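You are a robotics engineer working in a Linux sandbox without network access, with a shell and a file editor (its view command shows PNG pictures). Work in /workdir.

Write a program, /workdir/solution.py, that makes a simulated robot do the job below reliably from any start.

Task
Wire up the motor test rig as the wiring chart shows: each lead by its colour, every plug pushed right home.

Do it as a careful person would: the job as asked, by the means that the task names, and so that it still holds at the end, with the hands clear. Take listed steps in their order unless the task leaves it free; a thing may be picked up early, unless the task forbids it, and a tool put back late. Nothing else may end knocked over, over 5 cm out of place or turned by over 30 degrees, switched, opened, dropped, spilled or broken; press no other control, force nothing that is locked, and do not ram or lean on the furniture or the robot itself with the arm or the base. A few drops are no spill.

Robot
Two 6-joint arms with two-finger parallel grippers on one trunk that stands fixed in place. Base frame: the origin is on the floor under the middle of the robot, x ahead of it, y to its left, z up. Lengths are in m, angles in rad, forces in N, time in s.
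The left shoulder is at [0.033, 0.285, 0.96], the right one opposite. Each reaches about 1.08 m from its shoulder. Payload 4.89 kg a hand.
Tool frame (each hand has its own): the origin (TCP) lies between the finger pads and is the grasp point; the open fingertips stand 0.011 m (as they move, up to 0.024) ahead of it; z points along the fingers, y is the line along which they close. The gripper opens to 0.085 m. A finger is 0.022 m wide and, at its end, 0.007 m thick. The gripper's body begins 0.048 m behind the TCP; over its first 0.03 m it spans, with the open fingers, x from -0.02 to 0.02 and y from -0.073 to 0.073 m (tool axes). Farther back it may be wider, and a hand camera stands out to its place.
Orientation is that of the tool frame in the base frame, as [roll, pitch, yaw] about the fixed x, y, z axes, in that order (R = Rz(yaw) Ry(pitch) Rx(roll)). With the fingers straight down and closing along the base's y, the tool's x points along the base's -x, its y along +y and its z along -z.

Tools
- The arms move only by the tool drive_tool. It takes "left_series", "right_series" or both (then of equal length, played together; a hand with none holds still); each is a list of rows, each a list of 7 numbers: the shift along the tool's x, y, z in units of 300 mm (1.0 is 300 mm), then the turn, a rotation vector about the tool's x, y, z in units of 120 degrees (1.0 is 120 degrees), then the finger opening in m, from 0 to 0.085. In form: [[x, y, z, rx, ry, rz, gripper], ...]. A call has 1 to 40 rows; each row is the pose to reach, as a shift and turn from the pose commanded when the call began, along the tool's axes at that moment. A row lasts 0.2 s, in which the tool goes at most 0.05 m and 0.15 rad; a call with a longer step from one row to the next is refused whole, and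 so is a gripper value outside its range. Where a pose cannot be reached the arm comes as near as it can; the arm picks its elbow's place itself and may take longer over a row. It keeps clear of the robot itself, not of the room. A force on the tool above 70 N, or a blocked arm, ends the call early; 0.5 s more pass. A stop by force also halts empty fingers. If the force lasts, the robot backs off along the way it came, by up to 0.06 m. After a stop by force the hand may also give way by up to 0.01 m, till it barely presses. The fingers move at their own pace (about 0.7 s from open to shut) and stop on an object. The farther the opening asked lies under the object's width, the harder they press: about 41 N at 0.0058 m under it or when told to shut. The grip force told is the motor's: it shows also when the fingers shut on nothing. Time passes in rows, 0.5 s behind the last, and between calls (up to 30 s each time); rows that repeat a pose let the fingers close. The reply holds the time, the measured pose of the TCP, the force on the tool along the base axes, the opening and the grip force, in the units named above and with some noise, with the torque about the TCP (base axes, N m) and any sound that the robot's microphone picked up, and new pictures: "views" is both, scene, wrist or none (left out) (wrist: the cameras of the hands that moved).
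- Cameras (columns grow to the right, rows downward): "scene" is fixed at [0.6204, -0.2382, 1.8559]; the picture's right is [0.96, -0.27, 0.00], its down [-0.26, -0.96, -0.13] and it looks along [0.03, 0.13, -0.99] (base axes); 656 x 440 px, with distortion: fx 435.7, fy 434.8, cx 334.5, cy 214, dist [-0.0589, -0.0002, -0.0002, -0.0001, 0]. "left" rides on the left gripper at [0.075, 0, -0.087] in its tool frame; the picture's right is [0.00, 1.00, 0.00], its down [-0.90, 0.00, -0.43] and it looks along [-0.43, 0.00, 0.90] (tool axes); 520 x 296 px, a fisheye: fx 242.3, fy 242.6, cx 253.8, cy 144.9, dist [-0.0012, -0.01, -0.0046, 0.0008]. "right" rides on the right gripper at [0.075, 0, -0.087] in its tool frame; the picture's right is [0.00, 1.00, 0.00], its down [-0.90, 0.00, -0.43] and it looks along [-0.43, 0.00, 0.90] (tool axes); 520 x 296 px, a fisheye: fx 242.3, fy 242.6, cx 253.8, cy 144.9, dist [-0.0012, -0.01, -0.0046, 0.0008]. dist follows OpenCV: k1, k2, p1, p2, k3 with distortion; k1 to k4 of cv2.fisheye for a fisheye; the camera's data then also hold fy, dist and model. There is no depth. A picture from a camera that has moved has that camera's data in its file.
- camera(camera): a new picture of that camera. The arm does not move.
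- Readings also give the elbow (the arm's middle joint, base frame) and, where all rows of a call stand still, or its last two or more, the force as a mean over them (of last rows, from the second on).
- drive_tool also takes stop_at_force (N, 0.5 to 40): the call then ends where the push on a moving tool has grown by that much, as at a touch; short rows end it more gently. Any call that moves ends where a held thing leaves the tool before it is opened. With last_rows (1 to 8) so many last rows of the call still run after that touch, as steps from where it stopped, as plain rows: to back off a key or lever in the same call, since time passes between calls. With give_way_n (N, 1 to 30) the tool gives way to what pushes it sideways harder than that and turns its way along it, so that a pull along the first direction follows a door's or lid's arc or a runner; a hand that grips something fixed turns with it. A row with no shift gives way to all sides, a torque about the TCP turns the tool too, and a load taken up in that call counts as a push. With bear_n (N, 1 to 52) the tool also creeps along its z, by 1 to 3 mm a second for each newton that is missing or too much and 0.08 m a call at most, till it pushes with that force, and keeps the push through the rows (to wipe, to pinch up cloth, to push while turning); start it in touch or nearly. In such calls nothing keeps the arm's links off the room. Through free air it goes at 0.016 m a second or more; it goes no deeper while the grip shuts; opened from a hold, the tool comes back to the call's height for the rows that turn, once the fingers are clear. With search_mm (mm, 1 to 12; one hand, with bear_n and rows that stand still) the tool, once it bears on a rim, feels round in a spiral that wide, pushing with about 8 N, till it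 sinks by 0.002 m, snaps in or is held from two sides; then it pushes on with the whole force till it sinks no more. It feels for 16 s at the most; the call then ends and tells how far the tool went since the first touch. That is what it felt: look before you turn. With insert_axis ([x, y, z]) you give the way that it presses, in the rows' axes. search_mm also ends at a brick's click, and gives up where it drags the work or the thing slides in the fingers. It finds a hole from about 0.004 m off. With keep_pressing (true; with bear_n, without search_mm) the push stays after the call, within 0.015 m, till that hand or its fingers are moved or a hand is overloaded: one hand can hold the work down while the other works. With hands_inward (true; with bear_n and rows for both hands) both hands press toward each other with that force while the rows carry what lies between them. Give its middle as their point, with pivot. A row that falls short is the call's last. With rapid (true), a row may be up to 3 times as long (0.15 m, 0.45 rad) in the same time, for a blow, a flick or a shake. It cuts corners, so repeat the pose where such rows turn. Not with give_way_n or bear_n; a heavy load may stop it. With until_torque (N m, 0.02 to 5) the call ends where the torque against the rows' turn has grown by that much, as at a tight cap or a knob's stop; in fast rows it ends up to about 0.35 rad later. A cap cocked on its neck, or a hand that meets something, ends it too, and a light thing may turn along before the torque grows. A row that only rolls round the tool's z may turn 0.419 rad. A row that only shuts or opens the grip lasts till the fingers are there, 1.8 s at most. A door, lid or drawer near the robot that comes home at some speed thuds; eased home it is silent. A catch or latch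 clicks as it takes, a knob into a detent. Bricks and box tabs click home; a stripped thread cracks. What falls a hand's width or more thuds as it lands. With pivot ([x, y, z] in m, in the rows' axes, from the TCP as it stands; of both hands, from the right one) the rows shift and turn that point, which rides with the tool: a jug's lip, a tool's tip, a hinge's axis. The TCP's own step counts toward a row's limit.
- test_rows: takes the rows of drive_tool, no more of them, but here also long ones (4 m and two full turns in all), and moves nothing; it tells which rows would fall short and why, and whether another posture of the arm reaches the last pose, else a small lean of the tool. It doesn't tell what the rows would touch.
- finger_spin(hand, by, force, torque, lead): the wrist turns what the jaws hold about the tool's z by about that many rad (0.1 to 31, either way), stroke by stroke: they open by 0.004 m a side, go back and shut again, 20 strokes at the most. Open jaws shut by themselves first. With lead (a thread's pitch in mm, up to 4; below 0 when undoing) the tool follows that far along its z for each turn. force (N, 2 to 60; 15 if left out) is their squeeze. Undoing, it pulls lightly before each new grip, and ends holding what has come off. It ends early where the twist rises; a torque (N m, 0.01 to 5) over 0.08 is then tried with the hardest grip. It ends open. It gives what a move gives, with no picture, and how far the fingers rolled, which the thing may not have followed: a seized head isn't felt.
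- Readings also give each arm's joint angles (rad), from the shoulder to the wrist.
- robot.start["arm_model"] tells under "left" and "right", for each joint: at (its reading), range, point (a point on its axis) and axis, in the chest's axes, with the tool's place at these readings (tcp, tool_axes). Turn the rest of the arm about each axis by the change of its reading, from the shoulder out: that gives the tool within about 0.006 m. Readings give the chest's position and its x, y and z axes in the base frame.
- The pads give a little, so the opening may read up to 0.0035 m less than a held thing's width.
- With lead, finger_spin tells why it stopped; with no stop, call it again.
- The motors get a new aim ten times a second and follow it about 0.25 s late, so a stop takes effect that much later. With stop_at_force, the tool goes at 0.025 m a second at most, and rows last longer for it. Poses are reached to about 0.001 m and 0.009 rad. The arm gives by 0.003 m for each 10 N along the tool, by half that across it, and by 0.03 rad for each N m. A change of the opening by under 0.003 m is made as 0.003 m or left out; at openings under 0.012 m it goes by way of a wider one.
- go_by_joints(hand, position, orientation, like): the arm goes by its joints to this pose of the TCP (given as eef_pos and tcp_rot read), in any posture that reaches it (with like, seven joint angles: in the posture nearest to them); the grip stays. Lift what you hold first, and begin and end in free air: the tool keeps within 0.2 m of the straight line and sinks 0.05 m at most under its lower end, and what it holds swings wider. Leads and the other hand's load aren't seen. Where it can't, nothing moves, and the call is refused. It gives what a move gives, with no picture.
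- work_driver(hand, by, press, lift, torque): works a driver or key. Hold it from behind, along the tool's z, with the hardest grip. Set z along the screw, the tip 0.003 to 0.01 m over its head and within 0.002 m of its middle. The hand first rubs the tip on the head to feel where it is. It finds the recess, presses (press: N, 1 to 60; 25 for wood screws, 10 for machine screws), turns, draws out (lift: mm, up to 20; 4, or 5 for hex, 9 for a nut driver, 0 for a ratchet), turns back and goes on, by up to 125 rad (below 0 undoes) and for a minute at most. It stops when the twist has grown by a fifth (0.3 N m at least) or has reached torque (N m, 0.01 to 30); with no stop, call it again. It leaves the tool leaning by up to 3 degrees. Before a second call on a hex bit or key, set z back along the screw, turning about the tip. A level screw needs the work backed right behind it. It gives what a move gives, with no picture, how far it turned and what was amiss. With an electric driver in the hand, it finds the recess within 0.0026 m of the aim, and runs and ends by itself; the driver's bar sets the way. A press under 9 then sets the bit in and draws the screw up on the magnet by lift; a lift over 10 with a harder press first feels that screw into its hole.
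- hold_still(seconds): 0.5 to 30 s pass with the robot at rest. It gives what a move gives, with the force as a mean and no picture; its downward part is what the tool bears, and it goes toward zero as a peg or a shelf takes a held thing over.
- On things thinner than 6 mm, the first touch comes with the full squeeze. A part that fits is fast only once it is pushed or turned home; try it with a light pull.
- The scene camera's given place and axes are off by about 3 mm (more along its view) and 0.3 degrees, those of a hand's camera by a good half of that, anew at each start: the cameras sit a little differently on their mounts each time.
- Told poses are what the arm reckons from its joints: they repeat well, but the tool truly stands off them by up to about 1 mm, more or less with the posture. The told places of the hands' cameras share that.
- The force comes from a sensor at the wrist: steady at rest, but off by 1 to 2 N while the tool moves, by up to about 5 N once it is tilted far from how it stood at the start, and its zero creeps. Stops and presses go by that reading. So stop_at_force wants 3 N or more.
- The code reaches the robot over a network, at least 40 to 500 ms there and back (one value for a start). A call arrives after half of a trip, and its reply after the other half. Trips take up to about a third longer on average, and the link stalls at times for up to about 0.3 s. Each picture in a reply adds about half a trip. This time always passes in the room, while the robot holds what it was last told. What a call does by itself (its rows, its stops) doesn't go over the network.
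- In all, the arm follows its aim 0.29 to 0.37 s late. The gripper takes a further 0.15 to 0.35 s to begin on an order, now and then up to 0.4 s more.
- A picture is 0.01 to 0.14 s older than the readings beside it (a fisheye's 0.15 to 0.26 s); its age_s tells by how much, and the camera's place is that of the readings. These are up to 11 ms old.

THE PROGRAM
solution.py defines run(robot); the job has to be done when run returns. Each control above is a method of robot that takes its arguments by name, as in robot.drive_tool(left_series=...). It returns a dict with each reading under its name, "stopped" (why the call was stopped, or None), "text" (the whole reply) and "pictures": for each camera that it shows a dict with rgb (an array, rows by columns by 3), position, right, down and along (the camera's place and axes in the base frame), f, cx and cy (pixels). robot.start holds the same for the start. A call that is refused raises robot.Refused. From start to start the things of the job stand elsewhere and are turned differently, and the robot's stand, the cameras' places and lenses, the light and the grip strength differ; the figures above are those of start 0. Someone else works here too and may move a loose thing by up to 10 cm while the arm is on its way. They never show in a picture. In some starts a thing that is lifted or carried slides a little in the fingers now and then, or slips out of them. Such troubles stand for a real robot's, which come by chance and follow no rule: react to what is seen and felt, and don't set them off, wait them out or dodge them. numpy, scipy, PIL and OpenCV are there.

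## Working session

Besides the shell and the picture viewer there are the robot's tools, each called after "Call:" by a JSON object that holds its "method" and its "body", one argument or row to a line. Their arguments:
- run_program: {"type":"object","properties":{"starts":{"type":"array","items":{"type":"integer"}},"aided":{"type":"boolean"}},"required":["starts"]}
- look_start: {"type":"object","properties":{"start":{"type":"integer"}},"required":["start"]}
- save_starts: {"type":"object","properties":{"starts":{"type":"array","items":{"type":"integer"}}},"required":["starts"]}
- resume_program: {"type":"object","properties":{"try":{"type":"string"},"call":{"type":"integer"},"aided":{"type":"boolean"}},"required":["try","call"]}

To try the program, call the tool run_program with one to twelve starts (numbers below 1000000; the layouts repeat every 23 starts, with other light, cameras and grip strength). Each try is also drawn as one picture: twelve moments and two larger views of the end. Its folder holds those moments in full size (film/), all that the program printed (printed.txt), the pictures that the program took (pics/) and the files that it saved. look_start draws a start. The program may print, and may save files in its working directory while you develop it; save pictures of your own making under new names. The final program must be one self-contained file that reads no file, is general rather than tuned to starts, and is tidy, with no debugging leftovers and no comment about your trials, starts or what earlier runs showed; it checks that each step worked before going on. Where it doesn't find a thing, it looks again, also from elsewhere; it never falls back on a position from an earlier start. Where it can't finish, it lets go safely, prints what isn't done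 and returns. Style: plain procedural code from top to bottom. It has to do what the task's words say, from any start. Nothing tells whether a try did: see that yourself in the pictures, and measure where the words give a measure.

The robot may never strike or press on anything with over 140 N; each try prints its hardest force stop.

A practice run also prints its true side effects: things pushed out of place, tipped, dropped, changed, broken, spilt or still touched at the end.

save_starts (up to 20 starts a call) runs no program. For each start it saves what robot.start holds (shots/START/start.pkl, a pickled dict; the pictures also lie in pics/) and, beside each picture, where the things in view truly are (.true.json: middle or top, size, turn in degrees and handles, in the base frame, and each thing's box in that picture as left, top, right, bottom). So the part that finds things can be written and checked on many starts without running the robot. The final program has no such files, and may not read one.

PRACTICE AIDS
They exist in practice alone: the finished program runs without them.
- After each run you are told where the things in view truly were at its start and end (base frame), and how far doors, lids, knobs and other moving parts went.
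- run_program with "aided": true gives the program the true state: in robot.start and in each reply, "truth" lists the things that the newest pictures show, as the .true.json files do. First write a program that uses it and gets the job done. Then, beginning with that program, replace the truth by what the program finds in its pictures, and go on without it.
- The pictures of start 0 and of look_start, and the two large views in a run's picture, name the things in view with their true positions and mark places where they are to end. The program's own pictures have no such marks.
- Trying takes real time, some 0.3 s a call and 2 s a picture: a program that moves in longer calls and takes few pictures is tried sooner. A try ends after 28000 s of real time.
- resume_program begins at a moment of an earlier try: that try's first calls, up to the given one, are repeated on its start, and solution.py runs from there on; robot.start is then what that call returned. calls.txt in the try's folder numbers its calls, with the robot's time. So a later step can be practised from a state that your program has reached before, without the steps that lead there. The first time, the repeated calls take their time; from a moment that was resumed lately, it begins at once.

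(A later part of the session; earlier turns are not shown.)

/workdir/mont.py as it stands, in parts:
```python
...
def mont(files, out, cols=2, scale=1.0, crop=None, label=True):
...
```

```bash
cd /workdir && cat src/d_plug.py src/e_job.py src/z_dev.py
```

```text
# ---------------------------------------------------------------- the plugs

def outside_by(pic, corners, pixels):
    """How many pixels these lie outside the outline of a convex solid."""
    uv = cv2.convexHull(project(pic, corners).astype(np.float32))[:, 0].astype(float)
    t = np.roll(uv, -1, axis=0) - uv
    n = np.c_[t[:, 1], -t[:, 0]] / (np.linalg.norm(t, axis=1)[:, None] + 1e-9)
    return (pixels @ n.T - np.sum(n * uv, axis=1)).max(axis=1)


def off_plug(pic, plug, pixels):
    A = axes_of(*plug[3:])
    return np.minimum(outside_by(pic, plug[:3] + BODY @ A.T, pixels), outside_by(pic, plug[:3] + SLEEVE @ A.T, pixels))


def plug_pixels(pic, colour, plug, margin):
    """The pixels round a plug, their share of its colour, and their weight (low where another lead covers them)."""
    rows, columns = pic['clear'].shape
    scale = pic['f'] / np.linalg.norm(plug[:3] - pic['position'])
    u, v = project(pic, plug[:3])
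    r = 1.3 * scale * (0.035 + margin)
    us, vs = np.meshgrid(np.arange(max(0, int(u - r)), min(columns, int(u + r))),
                         np.arange(max(0, int(v - r)), min(rows, int(v + r))))
    pixels = np.c_[us.ravel(), vs.ravel()]
    pixels = pixels[pic['clear'][vs.ravel(), us.ravel()] & (off_plug(pic, plug, pixels) < margin * scale + 1.5)]
    at = pixels[:, 1], pixels[:, 0]
    other = np.max([shares(pic)[c][at] for c in HUES if c != colour], axis=0)
    return pixels, shares(pic)[colour][at], np.clip(1.3 - 2 * other, 0.15, 1)


def fit_plug(pics, colour, guess, spread):
    """The plug's pose whose outline fits these pictures, within about spread of the guess, and the overlap."""
    plug, unit = guess, np.array([0.001, 0.001, 0.001, 0.03, 0.03])
    for margin, soft in ((0.007, 1.2), (0.004, 0.65)):
        views = [(pic, *plug_pixels(pic, colour, plug, margin)) for pic in pics]
        if min(len(view[1]) for view in views) < 40:
            return plug, 0.0

        def drawn(pose, pic, pixels):
            return 0.5 - 0.5 * np.tanh(off_plug(pic, pose, pixels) / (2 * soft))

        def misfit(x):
            return np.concatenate([(drawn(guess + x * unit, pic, pixels) - share) * weight
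                                   for pic, pixels, share, weight in views] + [0.7 * x * unit / spread])

        def slopes(x):
            here = misfit(x)
            return np.array([(misfit(x + 0.05 * e) - here) / 0.05 for e in np.eye(5)]).T

        x = (plug - guess) / unit
        x += least_squares(lambda d: misfit(x + d), np.zeros(5), lambda d: slopes(x + d),
                           max_nfev=12, ftol=1e-3, x_scale=3.0).x
        plug = guess + x * unit
    overlaps = [np.minimum(drawn(plug, pic, pixels), share) @ weight
                / max(np.maximum(drawn(plug, pic, pixels), share) @ weight, 1e-6)
                for pic, pixels, share, weight in views]
    return plug, min(overlaps)


def behind_rig(rig, eye, points):
    """Which points on the bench are hidden from the eye by the rig."""
    ahead, left = heading(rig[3])
    hidden = np.zeros(points.shape[:-1], bool)
    for up in (0.0, 0.02, 0.04, 0.06, 0.08):
        q = points + (eye - points) * (up / np.maximum(eye[2] - points[..., 2:], 1e-3)) - rig[:3]
        hidden |= (q @ ahead > -0.002) & (np.abs(q @ left + RING_PLACES[-1] / 2) < 0.335)
    return hidden


def on_bench(pic, plug):
    """Whether bare bench top shows on most sides of this place."""
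    turns = np.arange(16) * np.pi / 8
    ring = plug[:3] + 0.028 * np.c_[np.cos(turns), np.sin(turns), 0 * turns]
    logs = sample(pic, pic['log'], ring[None])[0]
    return np.mean((logs.mean(axis=1) > -0.75) & (np.ptp(logs, axis=1) < 0.3)) >= 0.55


def find_plugs(pic, colour, rig):
    """The loose plugs of this colour in a picture, as (pose, overlap)."""
    cell = 0.002
    ahead, left = heading(rig[3])
    a, b = np.meshgrid(np.arange(-0.42, 0.2, cell), np.arange(-0.9, 0.3, cell))
    grid = rig[:3] + (HALF_WIDTH - SOCKET_HEIGHT) * UP + a[..., None] * ahead + b[..., None] * left
    seen = sample(pic, shares(pic)[colour] * pic['clear'], grid) > 0.5
    sight = pic['position'] - grid
    seen &= ~behind_rig(rig, pic['position'], grid) & (np.linalg.norm(sight, axis=2) < 1.8 * sight[..., 2])
    depth = cell * cv2.GaussianBlur(cv2.distanceTransform(seen.astype(np.uint8), cv2.DIST_L2, 5), (0, 0), 2.5)
    peaks = (depth > 0.0032) & (depth < 0.014) & (depth >= cv2.dilate(depth, np.ones((11, 11))))
    found = []
    for place in [p for p in grid[peaks][np.argsort(-depth[peaks])] if on_bench(pic, p)][:6]:
        pixels, share, weight = plug_pixels(pic, colour, np.r_[place, 0, 0], 0.025)
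        trials = [np.r_[place + shift * heading(yaw)[0], yaw, 0]
                  for yaw in np.arange(-12, 12) * np.pi / 12 for shift in (0, 0.005)]
        trials.sort(key=lambda t: -(share - 0.5) * weight @ (off_plug(pic, t, pixels) < 0))
        other_way = next(t for t in trials if np.cos(t[3] - trials[0][3]) < 0)
        fits = [fit_plug([pic], colour, t, [0.02, 0.02, 0.0003, 1, 0.01]) for t in (trials[0], other_way)]
        plug, overlap = max(fits, key=lambda fit: fit[1])
        if overlap > 0.55 and all(np.linalg.norm(plug[:3] - p[:3]) > 0.012 for p, _ in found):
            found.append((plug, overlap))
    return found


# ---------------------------------------------------------------- the job

def before_rig(w, along, back, up, lean):
    """A tool pose that faces the rig, so far along its row of sockets, back from it and above it."""
    ahead, left = heading(w.rig[3])
    return w.rig[:3] - along * left - back * ahead + up * UP, tool_axes(w.rig[3], lean)


def locate_rig(w):
    pics = {hand: [] for hand in HANDS}
    for x, y, z, lean in ((0.66, 0.2, 1.0, 0.55), (0.55, 0.3, 1.1, 0.6), (0.72, 0.17, 1.02, 0.3)):
        drive(w, {hand: [(np.array([x, SIDE[hand] * y, z]), tool_axes(0, lean))] for hand in HANDS})
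        for hand in HANDS:
            pics[hand].append(look(w, hand))
        w.rig = guess_rig([pics[hand][-1] for hand in HANDS])
        if w.rig is not None:
            break
    else:
        return False
    for along in ((0.03, 0.39), (0.20, 0.56)):
        drive(w, {hand: [before_rig(w, a, 0.07, 0.075, 0.45)] for hand, a in zip(HANDS, along)})
        for hand in HANDS:
            pics[hand].append(look(w, hand))
    for hand in HANDS:
        w.mount[hand] = mount_error(pics[hand])
        for pic in pics[hand]:
            pic['position'] = pic['position'] + pic['tool'][1] @ w.mount[hand]
        rig = fit_rig(pics[hand][:-2], w.rig)
        w.rigs[hand] = fit_rig(pics[hand][-2:], w.rig if rig is None else rig)
    w.rig = np.mean([w.rigs[h] for h in HANDS], axis=0)
    print('rig', w.rigs, w.mount)
    return True


def survey(w, colours):
    drive(w, {hand: [(np.r_[w.aim[hand][0][:2], max(w.aim[hand][0][2], w.rig[2] + 0.12)], w.aim[hand][1]),
                     before_rig(w, 0.3 - SIDE[hand] * 0.23, 0.13, 0.23, -0.1)] for hand in HANDS},
          {hand: WIDE for hand in HANDS})
    pics = [look(w, hand) for hand in HANDS]
    loose = {}
    for colour in colours:
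        found = sorted([f for pic in pics for f in find_plugs(pic, colour, w.rig)], key=lambda f: -f[1])
        loose[colour] = []
        for plug, _ in found:
            if all(np.linalg.norm(plug[:3] - p[:3]) > 0.015 for p in loose[colour]):
                loose[colour].append(plug)
    return loose


def grasp_pose(w, hand, plug, lean=LEAN):
    R = tool_axes(plug[3], lean)
    bench = w.rigs[hand][2] - SOCKET_HEIGHT
    tip = np.r_[plug[:2], bench + 0.0015 + 0.011 * abs(np.sin(lean))] - 0.001 * heading(plug[3])[0]
    return tip - 0.0235 * R[:, 2], R


def held_pose(w, hand):
    p, R = tool_pose(w, hand)
    offset, axis = w.held
    a = R @ axis
    return np.r_[p + R @ offset, np.arctan2(a[1], a[0]), np.arcsin(a[2])]


def note_held(w, hand, plug):
    p, R = tool_pose(w, hand)
    axis = R.T @ axes_of(*plug[3:])[:, 0] * [1, 0, 1]
    w.held = R.T @ (plug[:3] - p) * [1, 0, 1], axis / np.linalg.norm(axis)


def tool_for(w, plug):
    """The tool's pose that puts the held plug at this pose."""
    offset, axis = w.held
    R = tool_axes(plug[3], plug[4] + np.arctan2(axis[2], -axis[0]))
    return plug[:3] - R @ offset, R


def pick(w, hand, colour, plug):
    other = HANDS[hand == 'left']
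    away = np.array([0.55, SIDE[other] * 0.45, w.rig[2] + 0.3]), tool_axes(0, 0)
    for _ in range(4):
        drive(w, {hand: [shifted(grasp_pose(w, hand, plug), 0.1 * UP)], other: [away]}, {hand: 0.03})
        high = look(w, hand)
        found = find_plugs(high, colour, w.rigs[hand])
        if not found:
            print('not found from above')
            return False
        seen = min(found, key=lambda f: np.linalg.norm(f[0][:3] - plug[:3]))[0]
        far = np.linalg.norm(seen[:3] - plug[:3]) > 0.015 or abs(wrap(seen[3] - plug[3])) > 0.3
        plug = np.r_[seen[:3], wrap(seen[3]), 0]
        if far:
            continue
        move(w, hand, shifted(grasp_pose(w, hand, plug), 0.03 * UP))
        low = look(w, hand)
        plug, overlap = fit_plug([high, low], colour, plug, [0.01, 0.01, 0.0005, 0.5, 0.02])
        report(w, 'above', hand, colour, plug, overlap)
        if overlap > 0.5:
            break
    else:
        return False
    pose = grasp_pose(w, hand, plug)
    move(w, hand, shifted(pose, 0.02 * UP), shifted(pose, 0.008 * UP), step=0.01, hold=0)
    move(w, hand, pose, step=0.002, stop_at_force=6)
    down = look(w, hand)
    plug, overlap = fit_plug([high, low, down], colour, plug, [0.01, 0.01, 0.0005, 0.5, 0.02])
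    report(w, 'down', hand, colour, plug, overlap)
    set_grip(w, hand, 0)
    note_held(w, hand, plug)
    pic = look(w, hand)
    report(w, 'shut', hand, colour, *fit_plug([pic], colour, held_pose(w, hand), [0.003, 0.003, 0.003, 0.02, 0.1]))
    if not 0.0115 < opening(w, hand) < 0.0155:
        set_grip(w, hand, 0.03)
        move(w, hand, shifted(w.aim[hand], 0.08 * UP))
        return False
    return True


def insert(w, hand, colour, index):
    rig = w.rigs[hand]
    ahead, left = heading(rig[3])
    socket = sockets_of(rig)[index]

    def at(depth):
        return tool_for(w, np.r_[socket + (depth - PIN - HALF_LENGTH) * ahead, rig[3], 0])

    def depth():
        return (held_pose(w, hand)[:3] - socket) @ ahead + PIN + HALF_LENGTH

    over = shifted(at(-0.015), 0.035 * UP)
    start = w.aim[hand]
    move(w, hand, (np.r_[start[0][:2], over[0][2]], start[1]), step=0.02)
    report(w, 'lift', hand, colour, *fit_plug([look(w, hand)], colour, held_pose(w, hand), [0.003, 0.003, 0.003, 0.02, 0.1]))
    move(w, hand, over, at(-0.015), step=0.02)
    report(w, 'front', hand, colour, *fit_plug([look(w, hand)], colour, held_pose(w, hand), [0.003, 0.003, 0.003, 0.02, 0.1]))
    zero = force(w, hand)
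    move(w, hand, at(-0.003), step=0.005)
    print('   err', (1000 * (tool_pose(w, hand)[0] - at(-0.003)[0])).round(1))
    move(w, hand, at(0.03), step=0.0015, stop_at_force=28)
    print('   pushed', round(depth() * 1000, 1), (force(w, hand) - zero).round(1), w.now['stopped'])
    if depth() < 0.01:
        move(w, hand, at(-0.002), step=0.005)
        axis = w.aim[hand][1].T @ ahead
        move(w, hand, w.aim[hand], hold=3, bear_n=30, search_mm=5, insert_axis=axis.tolist())
        print('   searched', round(depth() * 1000, 1), (force(w, hand) - zero).round(1), w.now['text'][-300:])
    w.aim[hand] = tool_pose(w, hand)
    f = force(w, hand) - zero
    move(w, hand, shifted(w.aim[hand], f * 0.00015))
    print('   eased', round(depth() * 1000, 1), (force(w, hand) - zero).round(1))
    ok = depth() > 0.016
    set_grip(w, hand, 0.026)
    move(w, hand, shifted(w.aim[hand], 0.05 * UP - 0.01 * ahead), step=0.02)
    pic = look(w, hand)
    report(w, 'left', hand, colour, *fit_plug([pic], colour, np.r_[socket - HALF_LENGTH * ahead, rig[3], 0], [0.01, 0.001, 0.0005, 0.03, 0.03]))
    return ok


def run(robot):
    w = SimpleNamespace(robot=robot, now=robot.start, rig=None, rigs={}, held=None,
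                        grip={hand: WIDE for hand in HANDS}, mount={hand: np.zeros(3) for hand in HANDS})
    w.aim = {hand: tool_pose(w, hand) for hand in HANDS}
    locate_rig(w)
    wiring = ['yellow', 'red', 'red', 'black', 'green', 'yellow', 'blue', 'blue', 'black', 'green']
    for index in ORDER:
        colour = wiring[index]
        for _ in range(2):
            loose = survey(w, [colour])[colour]
            print('socket', index, colour, [p.round(3).tolist() for p in loose])
            if not loose:
                continue
            plug = max(loose[:2], key=lambda p: p[1] * (1 if wiring.index(colour) == index else -1))
            plug[3] = wrap(plug[3])
            hand = max(HANDS, key=lambda h: min(ease(w, h, grasp_pose(w, h, plug)), ease(w, h, before_rig(w, RING_PLACES[index], 0.02, 0.02, LEAN))))
            if pick(w, hand, colour, plug):
                insert(w, hand, colour, index)
                break
    survey(w, [])


import pickle, time
ORDER = [0, 1, 2, 3, 4, 5, 6, 7, 8, 9]
_look, _run = look, run
DEV = SimpleNamespace(n=0, truth=[], log=[])


class Tap:
    def __init__(self, robot):
        self.r, self.start, self.Refused = robot, robot.start, robot.Refused
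    def __getattr__(self, name):
        def call(**kw):
            out = getattr(self.r, name)(**kw)
            if name == 'camera': DEV.truth = out.get('truth') or []
            return out
        return call


def true_plugs(colour=None):
    out = []
    for t in DEV.truth:
        if t['name'].endswith('plug') and (colour is None or t['name'].startswith(colour)):
            yaw = np.radians(t.get('yaw', 0) + 90); pitch = np.radians(90 - t.get('tilt', 90))
            out.append(np.r_[t['centre'] - 0.01 * axes_of(yaw, pitch)[:, 0], yaw, pitch])
    return out


def look(w, hand):
    pic = _look(w, hand)
    DEV.n += 1
    pickle.dump(dict({k: v for k, v in pic.items() if k not in ('log', 'clear')}, truth=DEV.truth, hand=hand, clock=w.now['clock']), open(f'p{DEV.n:03d}.pkl', 'wb'))
    return pic


def report(w, tag, hand, colour, plug, overlap):
    text = f"  p{DEV.n:03d} t{w.now['clock']:.0f} {tag} {hand[0]} {colour} {np.round(plug, 3).tolist()} ov {overlap:.2f} w {opening(w, hand):.4f} F {force(w, hand).round(0).tolist()}"
    T = true_plugs(colour)
    if T:
        t = min(T, key=lambda t: np.linalg.norm(t[:3] - plug[:3]))
        err = lambda p: np.r_[axes_of(t[3]).T @ (p[:3] - t[:3]) * 1000, np.degrees(wrap(p[3:] - t[3:]))].round(1).tolist()
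        text += f' err {err(plug)}'
        if tag in ('shut', 'lift', 'front'): text += f' held-err {err(held_pose(w, hand))}'
    print(text)


def run(robot):
    t = time.time()
    _run(Tap(robot))
    robot.camera(camera='scene')
    print('\n' * 1500, 'real time', round(time.time() - t))
```

View /workdir/start0/pics/000_scene.png

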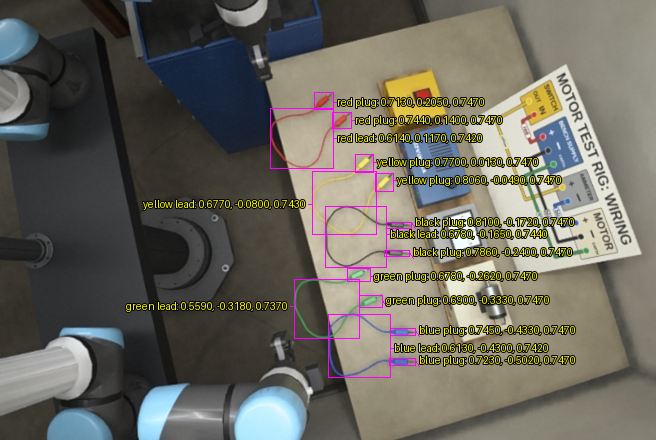

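```bash
cd /workdir && ls runs runs/008_start5 | head -150 | tr '\n' ' '; cat mont.py data.py; grep -v '^$' runs/008_start5/printed.txt | cut -c1-260 | head -150
```

```text
runs: 003_start0 004_start23 005_start1 006_start10 006_start11 006_start12 006_start2 006_start3 006_start4 006_start5 006_start6 006_start7 006_start8 006_start9 007_start13 007_start14 007_start15 007_start16 007_start17 007_start18 007_start19 007_start20 007_start21 007_start22 007_start23 008_start5  runs/008_start5: calls.txt film film.png p001.pkl p002.pkl p003.pkl p004.pkl p005.pkl p006.pkl p007.pkl p008.pkl p009.pkl p010.pkl p011.pkl p012.pkl p013.pkl p014.pkl p015.pkl p016.pkl p017.pkl p018.pkl p019.pkl p020.pkl p021.pkl p022.pkl p023.pkl p024.pkl p025.pkl p026.pkl p027.pkl p028.pkl p029.pkl p030.pkl p031.pkl p032.pkl p033.pkl p034.pkl p035.pkl p036.pkl p037.pkl p038.pkl p039.pkl p040.pkl p041.pkl p042.pkl p043.pkl p044.pkl p045.pkl p046.pkl p047.pkl p048.pkl p049.pkl p050.pkl p051.pkl p052.pkl p053.pkl p054.pkl p055.pkl p056.pkl p057.pkl p058.pkl p059.pkl p060.pkl p061.pkl p062.pkl p063.pkl p064.pkl p065.pkl p066.pkl p067.pkl p068.pkl p069.pkl p070.pkl p071.pkl p072.pkl p073.pkl p074.pkl p075.pkl p076.pkl p077.pkl p078.pkl p079.pkl p080.pkl p081.pkl p082.pkl p083.pkl p084.pkl p085.pkl p086.pkl p087.pkl p088.pkl p089.pkl p090.pkl p091.pkl p092.pkl p093.pkl p094.pkl p095.pkl p096.pkl p097.pkl p098.pkl p099.pkl p100.pkl p101.pkl p102.pkl p103.pkl p104.pkl p105.pkl p106.pkl pics printed.txt solution.py import sys, cv2, numpy as np
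def mont(files, out, cols=2, scale=1.0, crop=None, label=True):
    ims=[]
    for f in files:
        im = cv2.imread(f) if isinstance(f,str) else f
        if crop: im = im[crop[1]:crop[3], crop[0]:crop[2]]
        im = cv2.resize(im,None,fx=scale,fy=scale,interpolation=cv2.INTER_CUBIC if scale>1 else cv2.INTER_AREA)
        if label and isinstance(f,str): cv2.putText(im,f.split('/')[-1][:-4],(3,14),0,0.5,(0,255,255),1)
        ims.append(im)
    h=max(i.shape[0] for i in ims); w=max(i.shape[1] for i in ims)
    ims=[cv2.copyMakeBorder(i,0,h-i.shape[0],0,w-i.shape[1],0) for i in ims]
    while len(ims)%cols: ims.append(np.zeros_like(ims[0]))
    cv2.imwrite(out,np.vstack([np.hstack(ims[k:k+cols]) for k in range(0,len(ims),cols)]))
if __name__=='__main__':
    mont(sys.argv[4:],sys.argv[1],int(sys.argv[2]),float(sys.argv[3]))
import pickle, glob, json, numpy as np
def survey(s, n):
    d = glob.glob(f'/workdir/runs/00[567]_start{s}')[0]
    return pickle.load(open(f'{d}/{n}.pkl', 'rb'))
def plugs(s):
    th = {}
    for k in (s % 23, s % 23 + 23):
        for c in ['scene', 'left', 'right']:
            try: T = json.load(open(f'/workdir/shots/{k}/pics/000_{c}.true.json'))['things']
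            except FileNotFoundError: continue
            for t in T:
                if 'plug' in t['name']: th[(t['name'], round(t['centre'][0], 2), round(t['centre'][1], 2))] = t
    out = []
    for t in th.values():
        y = np.radians(t['yaw'] + 90); a = np.array([np.cos(y), np.sin(y), 0])
        out.append((t['name'].split()[0], np.array(t['centre']) - 0.009 * a, y))
    return out
rig {'left': array([ 0.86184951,  0.24881096,  0.79242388, -0.00195742]), 'right': array([ 8.62072301e-01,  2.47926819e-01,  7.92745738e-01, -6.76929635e-04])} {'left': array([ 0.00137672,  0.00310829, -0.00349067]), 'right': array([ 0.00035523,  0.00082546, -
socket 0 yellow [[0.776, 0.034, 0.748, 0.416, -0.0], [0.75, 0.103, 0.748, 0.498, 0.0]]
  p010 t21 above l yellow [0.749, 0.104, 0.748, 0.451, 0.043] ov 0.87 w 0.0297 F [-0.0, -0.0, 0.0] err [-0.6, 0.6, 1.2, 0.9, 2.5]
  p011 t26 down l yellow [0.749, 0.104, 0.748, 0.46, 0.1] ov 0.85 w 0.0297 F [-1.0, -0.0, 1.0] err [-0.9, 0.7, 0.5, 1.3, 5.7]
  p012 t29 shut l yellow [0.751, 0.105, 0.744, 0.502, 0.466] ov 0.87 w 0.0140 F [-1.0, -0.0, 1.0] err [1.1, 0.9, -3.3, 2.8, 26.7] held-err [-0.9, 0.5, 0.5, -0.3, 5.7]
  p013 t32 lift l yellow [0.756, 0.108, 0.823, 0.492, 0.384] ov 0.82 w 0.0140 F [-1.0, -0.0, -0.0] err [7.3, 0.8, -5.1, 2.2, 22.0] held-err [-0.5, 0.5, 0.2, -0.3, 5.7]
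  p014 t37 front l yellow [0.808, 0.249, 0.802, 0.018, 0.403] ov 0.87 w 0.0140 F [-0.0, 0.0, 0.0] err [-4.2, 0.2, 12.3, 1.0, 18.1] held-err [-0.9, -0.4, 2.1, -0.1, -4.9]
   err [ 0.4 -0.5  0.1]
   pushed -0.2 [-4.  -0.5  0.4] stopped in row 10 (left hand): the force on the tool changed by as much as was asked; the commanded pose now lies on the row's line, as far along as the tool got
   searched 9.3 [-12.   0.   0.] , 1.7, 1.567, -0.34]
right_elbow: [0.0471, -0.4081, 1.385]
left joints allow a turn about the tool's z of: [2.967, -2.967]
the left tool went since the first touch: [0.0126, -0.0009, 0.0027]
chest position: [-0.0004, 0.0, 0.9599]
chest axes: [[1.0, 0.0, 0.0002], [0.0, 1.0, 0.0], [-0.0002, 0.0, 1.0]]
   eased 9.2 [-3.3 -0.9 -2.5]
  p015 t68 left l yellow [0.835, 0.248, 0.794, 0.044, 0.062] ov 0.72 w 0.0259 F [0.0, -0.0, -0.0] err [0.8, 1.3, 2.4, 1.5, 4.5]
socket 1 red [[0.675, 0.32, 0.748, 0.076, -0.002], [0.679, 0.248, 0.748, 0.056, -0.001]]
  p019 t78 above l red [0.674, 0.32, 0.747, 0.063, 0.031] ov 0.88 w 0.0300 F [-0.0, 0.0, 1.0] err [-0.2, 0.5, 0.4, 0.6, 1.8]
  p020 t83 down l red [0.674, 0.32, 0.747, 0.069, 0.074] ov 0.88 w 0.0300 F [-1.0, 0.0, 1.0] err [-0.1, 0.5, -0.1, 1.0, 4.2]
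  p021 t86 shut l red [0.677, 0.321, 0.743, 0.118, 0.42] ov 0.87 w 0.0140 F [-1.0, 0.0, 1.0] err [3.7, 0.4, -4.4, 2.8, 24.1] held-err [0.8, -0.2, -0.1, 0.1, 4.2]
  p022 t90 lift l red [0.68, 0.321, 0.823, 0.083, 0.188] ov 0.89 w 0.0140 F [-0.0, 0.0, 0.0] err [6.7, 0.8, -6.2, 0.8, 10.8] held-err [0.3, 0.6, -0.1, 0.1, 4.2]
  p023 t94 front l red [0.819, 0.194, 0.787, 0.036, 0.295] ov 0.86 w 0.0140 F [-0.0, 0.0, 1.0] err [5.7, 0.8, -6.0, 2.1, 12.9] held-err [0.4, 0.4, 1.4, 0.2, -3.7]
   err [2.4 0.1 2.9]
   pushed 9.4 [-5.  -1.  -0.5] stopped in row 14 (left hand): the force on the tool changed by as much as was asked; the commanded pose now lies on the row's line, as far along as the tool got
   searched 11.7 [-2.9 -0.5 -0.3] tool went since the first touch: [0.0138, -0.0015, 0.0013]
chest position: [-0.0002, 0.0, 0.9599]
chest axes: [[1.0, -0.0001, 0.0001], [0.0001, 1.0, 0.0], [-0.0001, 0.0, 1.0]]
stopped in row 4 (left hand): it sank and bears again, or is held from two sides; the commanded pose is now the measured one
   eased 11.6 [-1.3  0.1 -1.4]
  p024 t117 left l red [0.839, 0.193, 0.793, -0.006, 0.076] ov 0.77 w 0.0259 F [-0.0, -0.0, -0.0] err [3.7, 1.2, 1.8, 0.7, 6.4]
socket 2 red [[0.682, 0.242, 0.748, 0.309, -0.0]]
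  p028 t128 above l red [0.681, 0.244, 0.748, 0.271, 0.039] ov 0.86 w 0.0305 F [-0.0, -0.0, 0.0] err [-0.5, 1.0, 0.7, -0.5, 2.2]
  p029 t133 down l red [0.681, 0.244, 0.747, 0.271, 0.087] ov 0.85 w 0.0305 F [-1.0, 0.0, 1.0] err [-0.5, 0.9, 0.3, -0.5, 5.0]
  p030 t136 shut l red [0.685, 0.245, 0.742, 0.223, 0.468] ov 0.87 w 0.0140 F [-1.0, 0.0, 1.0] err [3.8, 0.6, -4.9, -2.2, 25.8] held-err [-0.5, 0.5, 0.5, 0.3, 4.0]
  p031 t139 lift l red [0.686, 0.245, 0.821, 0.218, 0.394] ov 0.84 w 0.0140 F [-0.0, -0.0, -0.0] err [6.0, 0.6, -5.5, -2.5, 21.6] held-err [-0.2, 0.3, 0.7, 0.3, 4.0]
  p032 t144 front l red [0.817, 0.102, 0.784, -0.039, 0.33] ov 0.86 w 0.0140 F [-0.0, -0.0, 0.0] err [6.2, -0.3, -5.8, -2.2, 12.9] held-err [-0.2, -0.3, 2.0, -0.1, -6.1]
   err [-0.4  0.  -0.6]
   pushed 0.1 [-4.4  0.1  1.3] stopped in row 10 (left hand): the force on the tool changed by as much as was asked; the commanded pose now lies on the row's line, as far along as the tool got
   searched 8.8 [-1.7  0.  -0.4] e left tool went since the first touch: [0.0097, -0.0005, 0.0017]
chest position: [-0.0002, 0.0, 0.9599]
chest axes: [[1.0, 0.0, 0.0001], [0.0, 1.0, 0.0], [-0.0001, 0.0, 1.0]]
stopped in row 4 (left hand): it sank and bears again, or is held from two sides; the commanded pose is now the measured one
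   eased 8.7 [-1.2  0.1 -0.9]
  p033 t162 left l red [0.838, 0.102, 0.794, -0.016, 0.117] ov 0.76 w 0.0259 F [-0.0, -0.0, -0.0] err [4.2, 1.2, 2.3, 0.1, 8.7]
socket 3 black [[0.794, -0.112, 0.748, -0.043, 0.001], [0.772, -0.029, 0.748, -0.319, -0.003], [0.562, -0.1, 0.748, -1.683, -0.004], [0.562, 0.005, 0.748, 1.688, -0.004], [0.742, 0.221, 0.748, 0.601, -0.001]]
  p037 t173 above l black [0.769, -0.025, 0.749, -0.34, 0.089] ov 0.72 w 0.0300 F [-0.0, 0.0, 0.0] err [-2.7, 0.7, 1.8, 0.5, 4.1]
  p038 t178 down l black [0.769, -0.025, 0.748, -0.33, 0.165] ov 0.68 w 0.0300 F [-0.0, 0.0, 1.0] err [-2.7, 0.7, 1.1, 1.1, 8.5]
  p039 t181 shut l black [0.76, -0.019, 0.753, -0.325, 0.436] ov 0.74 w 0.0140 F [-0.0, 0.0, 1.0] err [-12.9, 1.9, 5.7, 1.4, 25.0] held-err [-2.4, 0.1, 1.0, 0.4, 9.5]
  p040 t184 lift l black [0.78, -0.028, 0.819, -0.303, 0.397] ov 0.74 w 0.0140 F [-0.0, 0.0, -0.0] err [7.5, 0.3, -9.4, 2.6, 22.7] held-err [-3.0, -0.1, 0.3, 0.4, 9.5]
  p041 t188 front l black [0.805, 0.045, 0.796, 0.019, 0.28] ov 0.79 w 0.0140 F [-0.0, -0.0, 0.0] err [-8.4, -0.8, 7.7, 1.1, 7.0] held-err [-2.6, -0.2, 4.4, -0.2, -8.9]
   err [-0.1 -0.3  0.1]
   pushed -1.1 [-5.6 -0.6  1.5] stopped in row 9 (left hand): the force on the tool changed by as much as was asked; the commanded pose now lies on the row's line, as far along as the tool got
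   searched 4.0 [-4.8  1.   1.9] e left tool went since the first touch: [0.0054, -0.0011, 0.0064]
chest position: [-0.0003, 0.0, 0.9599]
chest axes: [[1.0, 0.0, 0.0001], [0.0, 1.0, 0.0], [-0.0001, 0.0, 1.0]]
stopped in row 4 (left hand): it sank and bears again, or is held from two sides; the commanded pose is now the measured one
   eased 3.9 [-1.9  0.3  0.2]
  p042 t210 left l black [0.841, 0.044, 0.794, 0.036, 0.138] ov 0.46 w 0.0259 F [-1.0, -0.0, -1.0] err [15.7, 1.5, 29.7, -6.9, 12.9]
socket 4 green [[0.771, -0.274, 0.748, -0.308, -0.0], [0.793, -0.205, 0.748, -0.288, -0.0]]
  p046 t221 above r green [0.793, -0.204, 0.748, -0.298, 0.039] ov 0.88 w 0.0305 F [0.0, 0.0, -1.0] err [0.3, 0.2, 1.0, 0.9, 2.3]
  p047 t226 down r green [0.793, -0.204, 0.747, -0.294, 0.087] ov 0.87 w 0.0305 F [0.0, -0.0, -0.0] err [0.6, 0.3, 0.1, 1.2, 5.0]
  p048 t230 shut r green [0.797, -0.203, 0.742, -0.257, 0.479] ov 0.86 w 0.0140 F [0.0, -0.0, -0.0] err [4.1, 0.2, -4.7, 2.3, 27.5] held-err [0.3, -0.2, 0.1, -0.1, 5.0]
  p049 t233 lift r green [0.802, -0.204, 0.821, -0.279, 0.291] ov 0.87 w 0.0140 F [-0.0, 0.0, -1.0] err [8.6, 0.1, -6.8, 1.0, 16.7] held-err [0.3, -0.1, 0.2, -0.1, 5.1]
  p050 t237 front r green [0.814, -0.009, 0.787, 0.024, 0.385] ov 0.86 w 0.0140 F [0.0, 0.0, -0.0] err [5.3, -0.1, -4.9, 1.3, 18.1] held-err [0.2, -0.2, 1.3, 0.2, -3.9]
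   err [-1.9  2.5  0.6]
   pushed 0.2 [-2.4  0.5  0.2] stopped in row 12 (right hand): the force on the tool changed by as much as was asked; the commanded pose now lies on the row's line, as far along as the tool got
   searched 10.1 [-2.5  0.4  1.5] the right tool went since the first touch: [0.0105, 0.0, 0.0009]
chest position: [-0.0002, 0.0, 0.9599]
chest axes: [[1.0, 0.0, 0.0001], [0.0, 1.0, 0.0], [-0.0001, 0.0, 1.0]]
stopped in row 4 (right hand): it sank and bears again, or is held from two sides; the commanded pose is now the measured one
   eased 10.1 [-1.2  0.1 -0.6]
  p051 t255 left r green [0.84, -0.012, 0.795, 0.029, 0.137] ov 0.80 w 0.0259 F [-1.0, -0.0, -0.0] err [4.8, 0.5, 3.2, -0.3, 9.8]
socket 5 yellow [[0.814, 0.035, 0.748, -3.218, 0.0], [0.798, 0.043, 0.748, -0.438, -0.001]]
not found from above
socket 5 yellow [[0.818, 0.035, 0.748, -0.199, -0.0], [0.846, 0.249, 0.748, -3.162, -0.001]]
  p060 t286 above r yellow [0.873, 0.282, 0.753, -0.459, 0.001] ov 0.55 w 0.0324 F [-8.0, -8.0, 27.0] err [40.1, 34.5, -38.6, -27.3, 2.1]
  p061 t291 down r yellow [0.866, 0.27, 0.762, -0.455, 0.023] ov 0.54 w 0.0308 F [-3.0, 1.0, 9.0] err [32.1, 22.4, -29.4, -27.1, 3.3]
  p062 t294 shut r yellow [0.82, 0.124, 0.704, -0.498, 0.529] ov 0.00 w 0.0000 F [-4.0, 1.0, 6.0] err [-33.6, 83.3, -42.9, -3.5, 30.3] held-err [-62.0, 87.1, 18.8, -3.3, 1.4]
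socket 6 blue [[0.812, -0.43, 0.748, 0.276, -0.0], [0.833, -0.499, 0.748, 0.258, -0.0]]
  p066 t309 above r blue [0.812, -0.429, 0.748, 0.296, 0.045] ov 0.90 w 0.0305 F [1.0, 0.0, -1.0] err [-0.7, -0.3, 1.4, 1.0, 2.6]
  p067 t319 down r blue [0.815, -0.427, 0.745, 0.315, -0.039] ov 0.19 w 0.0305 F [0.0, -1.0, -1.0] err [0.9, -12.7, -1.8, -3.9, -2.2]
  p068 t322 shut r blue [0.809, -0.409, 0.746, 0.363, 0.091] ov 0.87 w 0.0143 F [1.0, -0.0, 0.0] err [1.7, -0.8, -1.1, 0.8, 5.2] held-err [1.7, -1.4, -2.0, -2.5, -2.2]
  p069 t325 lift r blue [0.813, -0.408, 0.826, 0.346, 0.108] ov 0.89 w 0.0143 F [0.0, 0.0, -1.0] err [5.0, -0.9, -3.0, -0.2, 6.2] held-err [1.5, -1.4, -1.4, -2.6, -2.2]
  p070 t330 front r blue [0.812, -0.157, 0.793, 0.051, 0.204] ov 0.87 w 0.0140 F [0.0, -0.0, -1.0] err [3.2, -0.2, -2.4, 0.9, 13.7] held-err [1.6, -0.6, -2.6, -2.1, 2.1]
   err [-0.4 -0.2  0.2]
   pushed 23.2 [-20.7   0.3   6. ] None
   eased 23.2 [-14.6   1.2   4. ]
  p071 t345 left r blue [0.823, -0.15, 0.792, 0.039, -0.011] ov 0.48 w 0.0259 F [0.0, 0.0, -0.0] err [-6.2, 2.5, 40.0, -25.7, 6.4]
socket 7 blue [[0.823, -0.471, 0.748, -1.193, 0.001], [0.832, -0.148, 0.748, 0.457, 0.001]]
  p075 t356 above r blue [0.824, -0.468, 0.749, -1.203, 0.043] ov 0.85 w 0.0297 F [0.0, 0.0, -1.0] err [-1.0, 1.2, 1.6, -1.0, 2.4]
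  p076 t361 down r blue [0.824, -0.468, 0.747, -1.205, 0.089] ov 0.83 w 0.0300 F [-0.0, 0.0, 4.0] err [-0.8, 1.2, 0.5, -1.0, 5.1]
  p077 t364 shut r blue [0.83, -0.469, 0.742, -1.281, 0.428] ov 0.84 w 0.0140 F [-1.0, 0.0, 4.0] err [3.4, 0.7, -4.9, -4.4, 24.5] held-err [1.1, 0.7, 0.6, -0.2, 5.1]
  p078 t367 lift r blue [0.83, -0.47, 0.819, -1.286, 0.409] ov 0.85 w 0.0140 F [-0.0, -0.0, -0.0] err [3.7, 0.4, -5.5, -4.7, 23.5] held-err [0.2, 0.3, 1.2, -0.2, 5.1]
  p079 t372 front r blue [0.821, -0.245, 0.783, -0.052, 0.372] ov 0.87 w 0.0140 F [0.0, -0.0, -0.0] err [5.0, -0.5, -4.0, -3.0, 16.3] held-err [1.4, -0.6, 2.3, 0.0, -4.2]
   err [ 4.3 -1.9 -3.3]
   pushed 23.5 [-4.4 -0.6  1.2] stopped in row 25 (right hand): the force on the tool changed by as much as was asked; the commanded pose now lies on the row's line, as far along as the tool got
   eased 23.5 [-1.3  0.3 -0.3]
  p080 t386 left r blue [0.821, -0.24, 0.791, 0.085, -0.035] ov 0.48 w 0.0259 F [0.0, 0.0, -0.0] err [-0.6, 1.0, 44.6, -15.1, -11.0]
socket 8 black [[0.796, -0.11, 0.748, -0.311, -0.001], [0.562, -0.094, 0.748, -1.676, -0.004], [0.84, 0.04, 0.748, -0.242, 0.001], [0.846, -0.226, 0.748, 1.697, -0.0], [0.562, 0.003, 0.748, 1.683, -0.004], [0.846, 0.197, 0.748, -1.55, 0.001]]
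  p084 t398 above r black [0.795, -0.107, 0.748, -0.31, 0.05] ov 0.78 w 0.0297 F [1.0, -0.0, -1.0] err [0.0, 0.5, 0.7, 0.2, 2.9]
  p085 t404 down r black [0.795, -0.107, 0.747, -0.311, 0.109] ov 0.70 w 0.0297 F [0.0, -0.0, 0.0] err [-0.1, 0.7, -0.0, 0.2, 6.2]
  p086 t406 shut r black [0.793, -0.107, 0.745, -0.341, 0.456] ov 0.76 w 0.0140 F [0.0, -0.0, 0.0] err [-1.2, 0.3, -2.2, -1.5, 26.1] held-err [-0.1, 0.3, -0.0, 0.0, 6.2]
  p087 t409 lift r black [0.8, -0.11, 0.822, -0.366, 0.301] ov 0.79 w 0.0140 F [0.0, 0.0, -1.0] err [6.2, 0.0, -6.9, -3.0, 17.2] held-err [-0.2, 0.2, -0.3, 0.0, 6.2]
  p088 t414 front r black [0.818, -0.297, 0.787, -0.026, 0.016] ov 0.84 w 0.0140 F [0.0, 0.0, 0.0] err [5.7, -0.3, -3.0, -1.5, -5.1] held-err [-0.5, -0.3, 2.2, 0.1, -5.8]
   err [ 1.  -0.1  0.2]
   pushed 0.3 [-4.1 -1.   0.2] stopped in row 10 (right hand): the force on the tool changed by as much as was asked; the commanded pose now lies on the row's line, as far along as the tool got
   searched 7.2 [-4.2  0.1  1.5]  position: [0.0001, -0.0, 0.96]
chest axes: [[1.0, 0.0001, 0.0001], [-0.0001, 1.0, 0.0], [-0.0001, 0.0, 1.0]]
hardest press of base, trunk or arm so far: 70 N
stops so far: 4
stopped in row 4 (right hand): it sank and bears again, or is held from two sides; the commanded pose is now the measured one
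   eased 7.2 [-1.8 -0.  -0.1]
  p089 t434 left r black [0.848, -0.296, 0.792, -0.072, 0.042] ov 0.44 w 0.0259 F [0.0, 0.0, 0.0] err [18.7, -2.8, 4.5, 11.9, 19.4]
socket 9 green [[0.854, -0.038, 0.748, -0.015, 0.0], [0.773, -0.265, 0.748, -0.975, 0.001]]
  p093 t445 above r green [0.774, -0.265, 0.748, -0.965, 0.043] ov 0.78 w 0.0297 F [0.0, -0.0, -0.0] err [-1.5, 1.1, 1.4, -0.3, 2.5]
  p094 t450 down r green [0.774, -0.264, 0.748, -0.972, 0.094] ov 0.76 w 0.0305 F [-1.0, -1.0, 7.0] err [-1.2, 0.8, 1.2, -1.7, 5.4]
  p095 t454 shut r green [0.779, -0.253, 0.752, -0.864, 0.387] ov 0.82 w 0.0027 F [-0.0, 3.0, 9.0] err [-2.3, -0.1, 5.5, -3.5, 22.2] held-err [2.4, -10.3, 1.2, -8.9, 5.4]
socket 9 green [[0.853, -0.038, 0.748, -0.016, 0.0], [0.78, -0.246, 0.748, -0.773, -0.001]]
  p099 t470 above r green [0.784, -0.251, 0.748, -0.774, 0.032] ov 0.76 w 0.0300 F [1.0, -0.0, 0.0] err [-2.0, 1.3, 1.3, -0.3, 1.8]
  p100 t475 down r green [0.784, -0.25, 0.748, -0.784, 0.082] ov 0.75 w 0.0300 F [0.0, -0.0, 1.0] err [-2.5, 1.2, 1.2, -0.9, 4.7]
  p101 t478 shut r green [0.786, -0.255, 0.742, -0.858, 0.456] ov 0.79 w 0.0140 F [0.0, -0.0, 1.0] err [2.4, 0.2, -5.2, -5.2, 26.1] held-err [-1.8, 0.7, 1.2, -0.6, 4.7]
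  p102 t481 lift r green [0.789, -0.258, 0.818, -0.849, 0.413] ov 0.79 w 0.0140 F [0.0, 0.0, -1.0] err [6.6, -0.0, -7.4, -4.6, 23.7] held-err [-1.8, 0.4, 0.9, -0.6, 4.6]
  p103 t484 front r green [0.822, -0.35, 0.781, -0.097, 0.338] ov 0.64 w 0.0151 F [-0.0, -0.0, -0.0] err [-1.1, 0.4, -11.6, -8.5, 13.4] held-err [-13.5, -0.3, -2.2, -3.2, -6.1]
   err [-4.3 -1.5 -1.7]
   pushed 7.0 [-1.9 -1.  -0.4] stopped in row 18 (right hand): the force on the tool changed by as much as was asked; the commanded pose now lies on the row's line, as far along as the tool got
   searched -3.1 [-8.  -0.9 -1.3]  the tool's z of: [3.142, -2.793]
the right tool went since the first touch: [-0.0028, -0.0028, -0.0009]
chest position: [-0.0, 0.0001, 0.9601]
chest axes: [[1.0, 0.0, 0.0], [0.0, 1.0, -0.0002], [0.0, 0.0002, 1.0]]
hardest press of base, trunk or arm so far: 70 N
stops so far: 5, the hardest at 70 N
   eased -3.2 [-5.1 13.  -2.8]
  p104 t518 left r green [0.846, -0.351, 0.793, -0.014, 0.077] ov 0.88 w 0.0259 F [0.0, 0.0, -0.0] err [2.4, -0.5, 1.3, -0.8, 4.4]
 real time 874
```

```bash
cd /workdir && cat > pv.py <<'EOF'
import sys, pickle, cv2, numpy as np
from mont import mont
def load(run, n):
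    return pickle.load(open(f'/workdir/runs/{run}/p{n:03d}.pkl','rb'))
if __name__=='__main__':
    run=sys.argv[1]; cols=int(sys.argv[2]); sc=float(sys.argv[3])
    ims=[]
    for n in sys.argv[4:]:
        im=load(run,int(n))['rgb'][...,::-1].copy()
        cv2.putText(im,n,(3,14),0,0.5,(0,255,255),1); ims.append(im)
    mont(ims,'/workdir/tmp/pv.png',cols,sc)
EOF
python3 pv.py 008_start5 3 1.0 9 10 11 12 13 14 15 70 71
```

```text
(no output)
```

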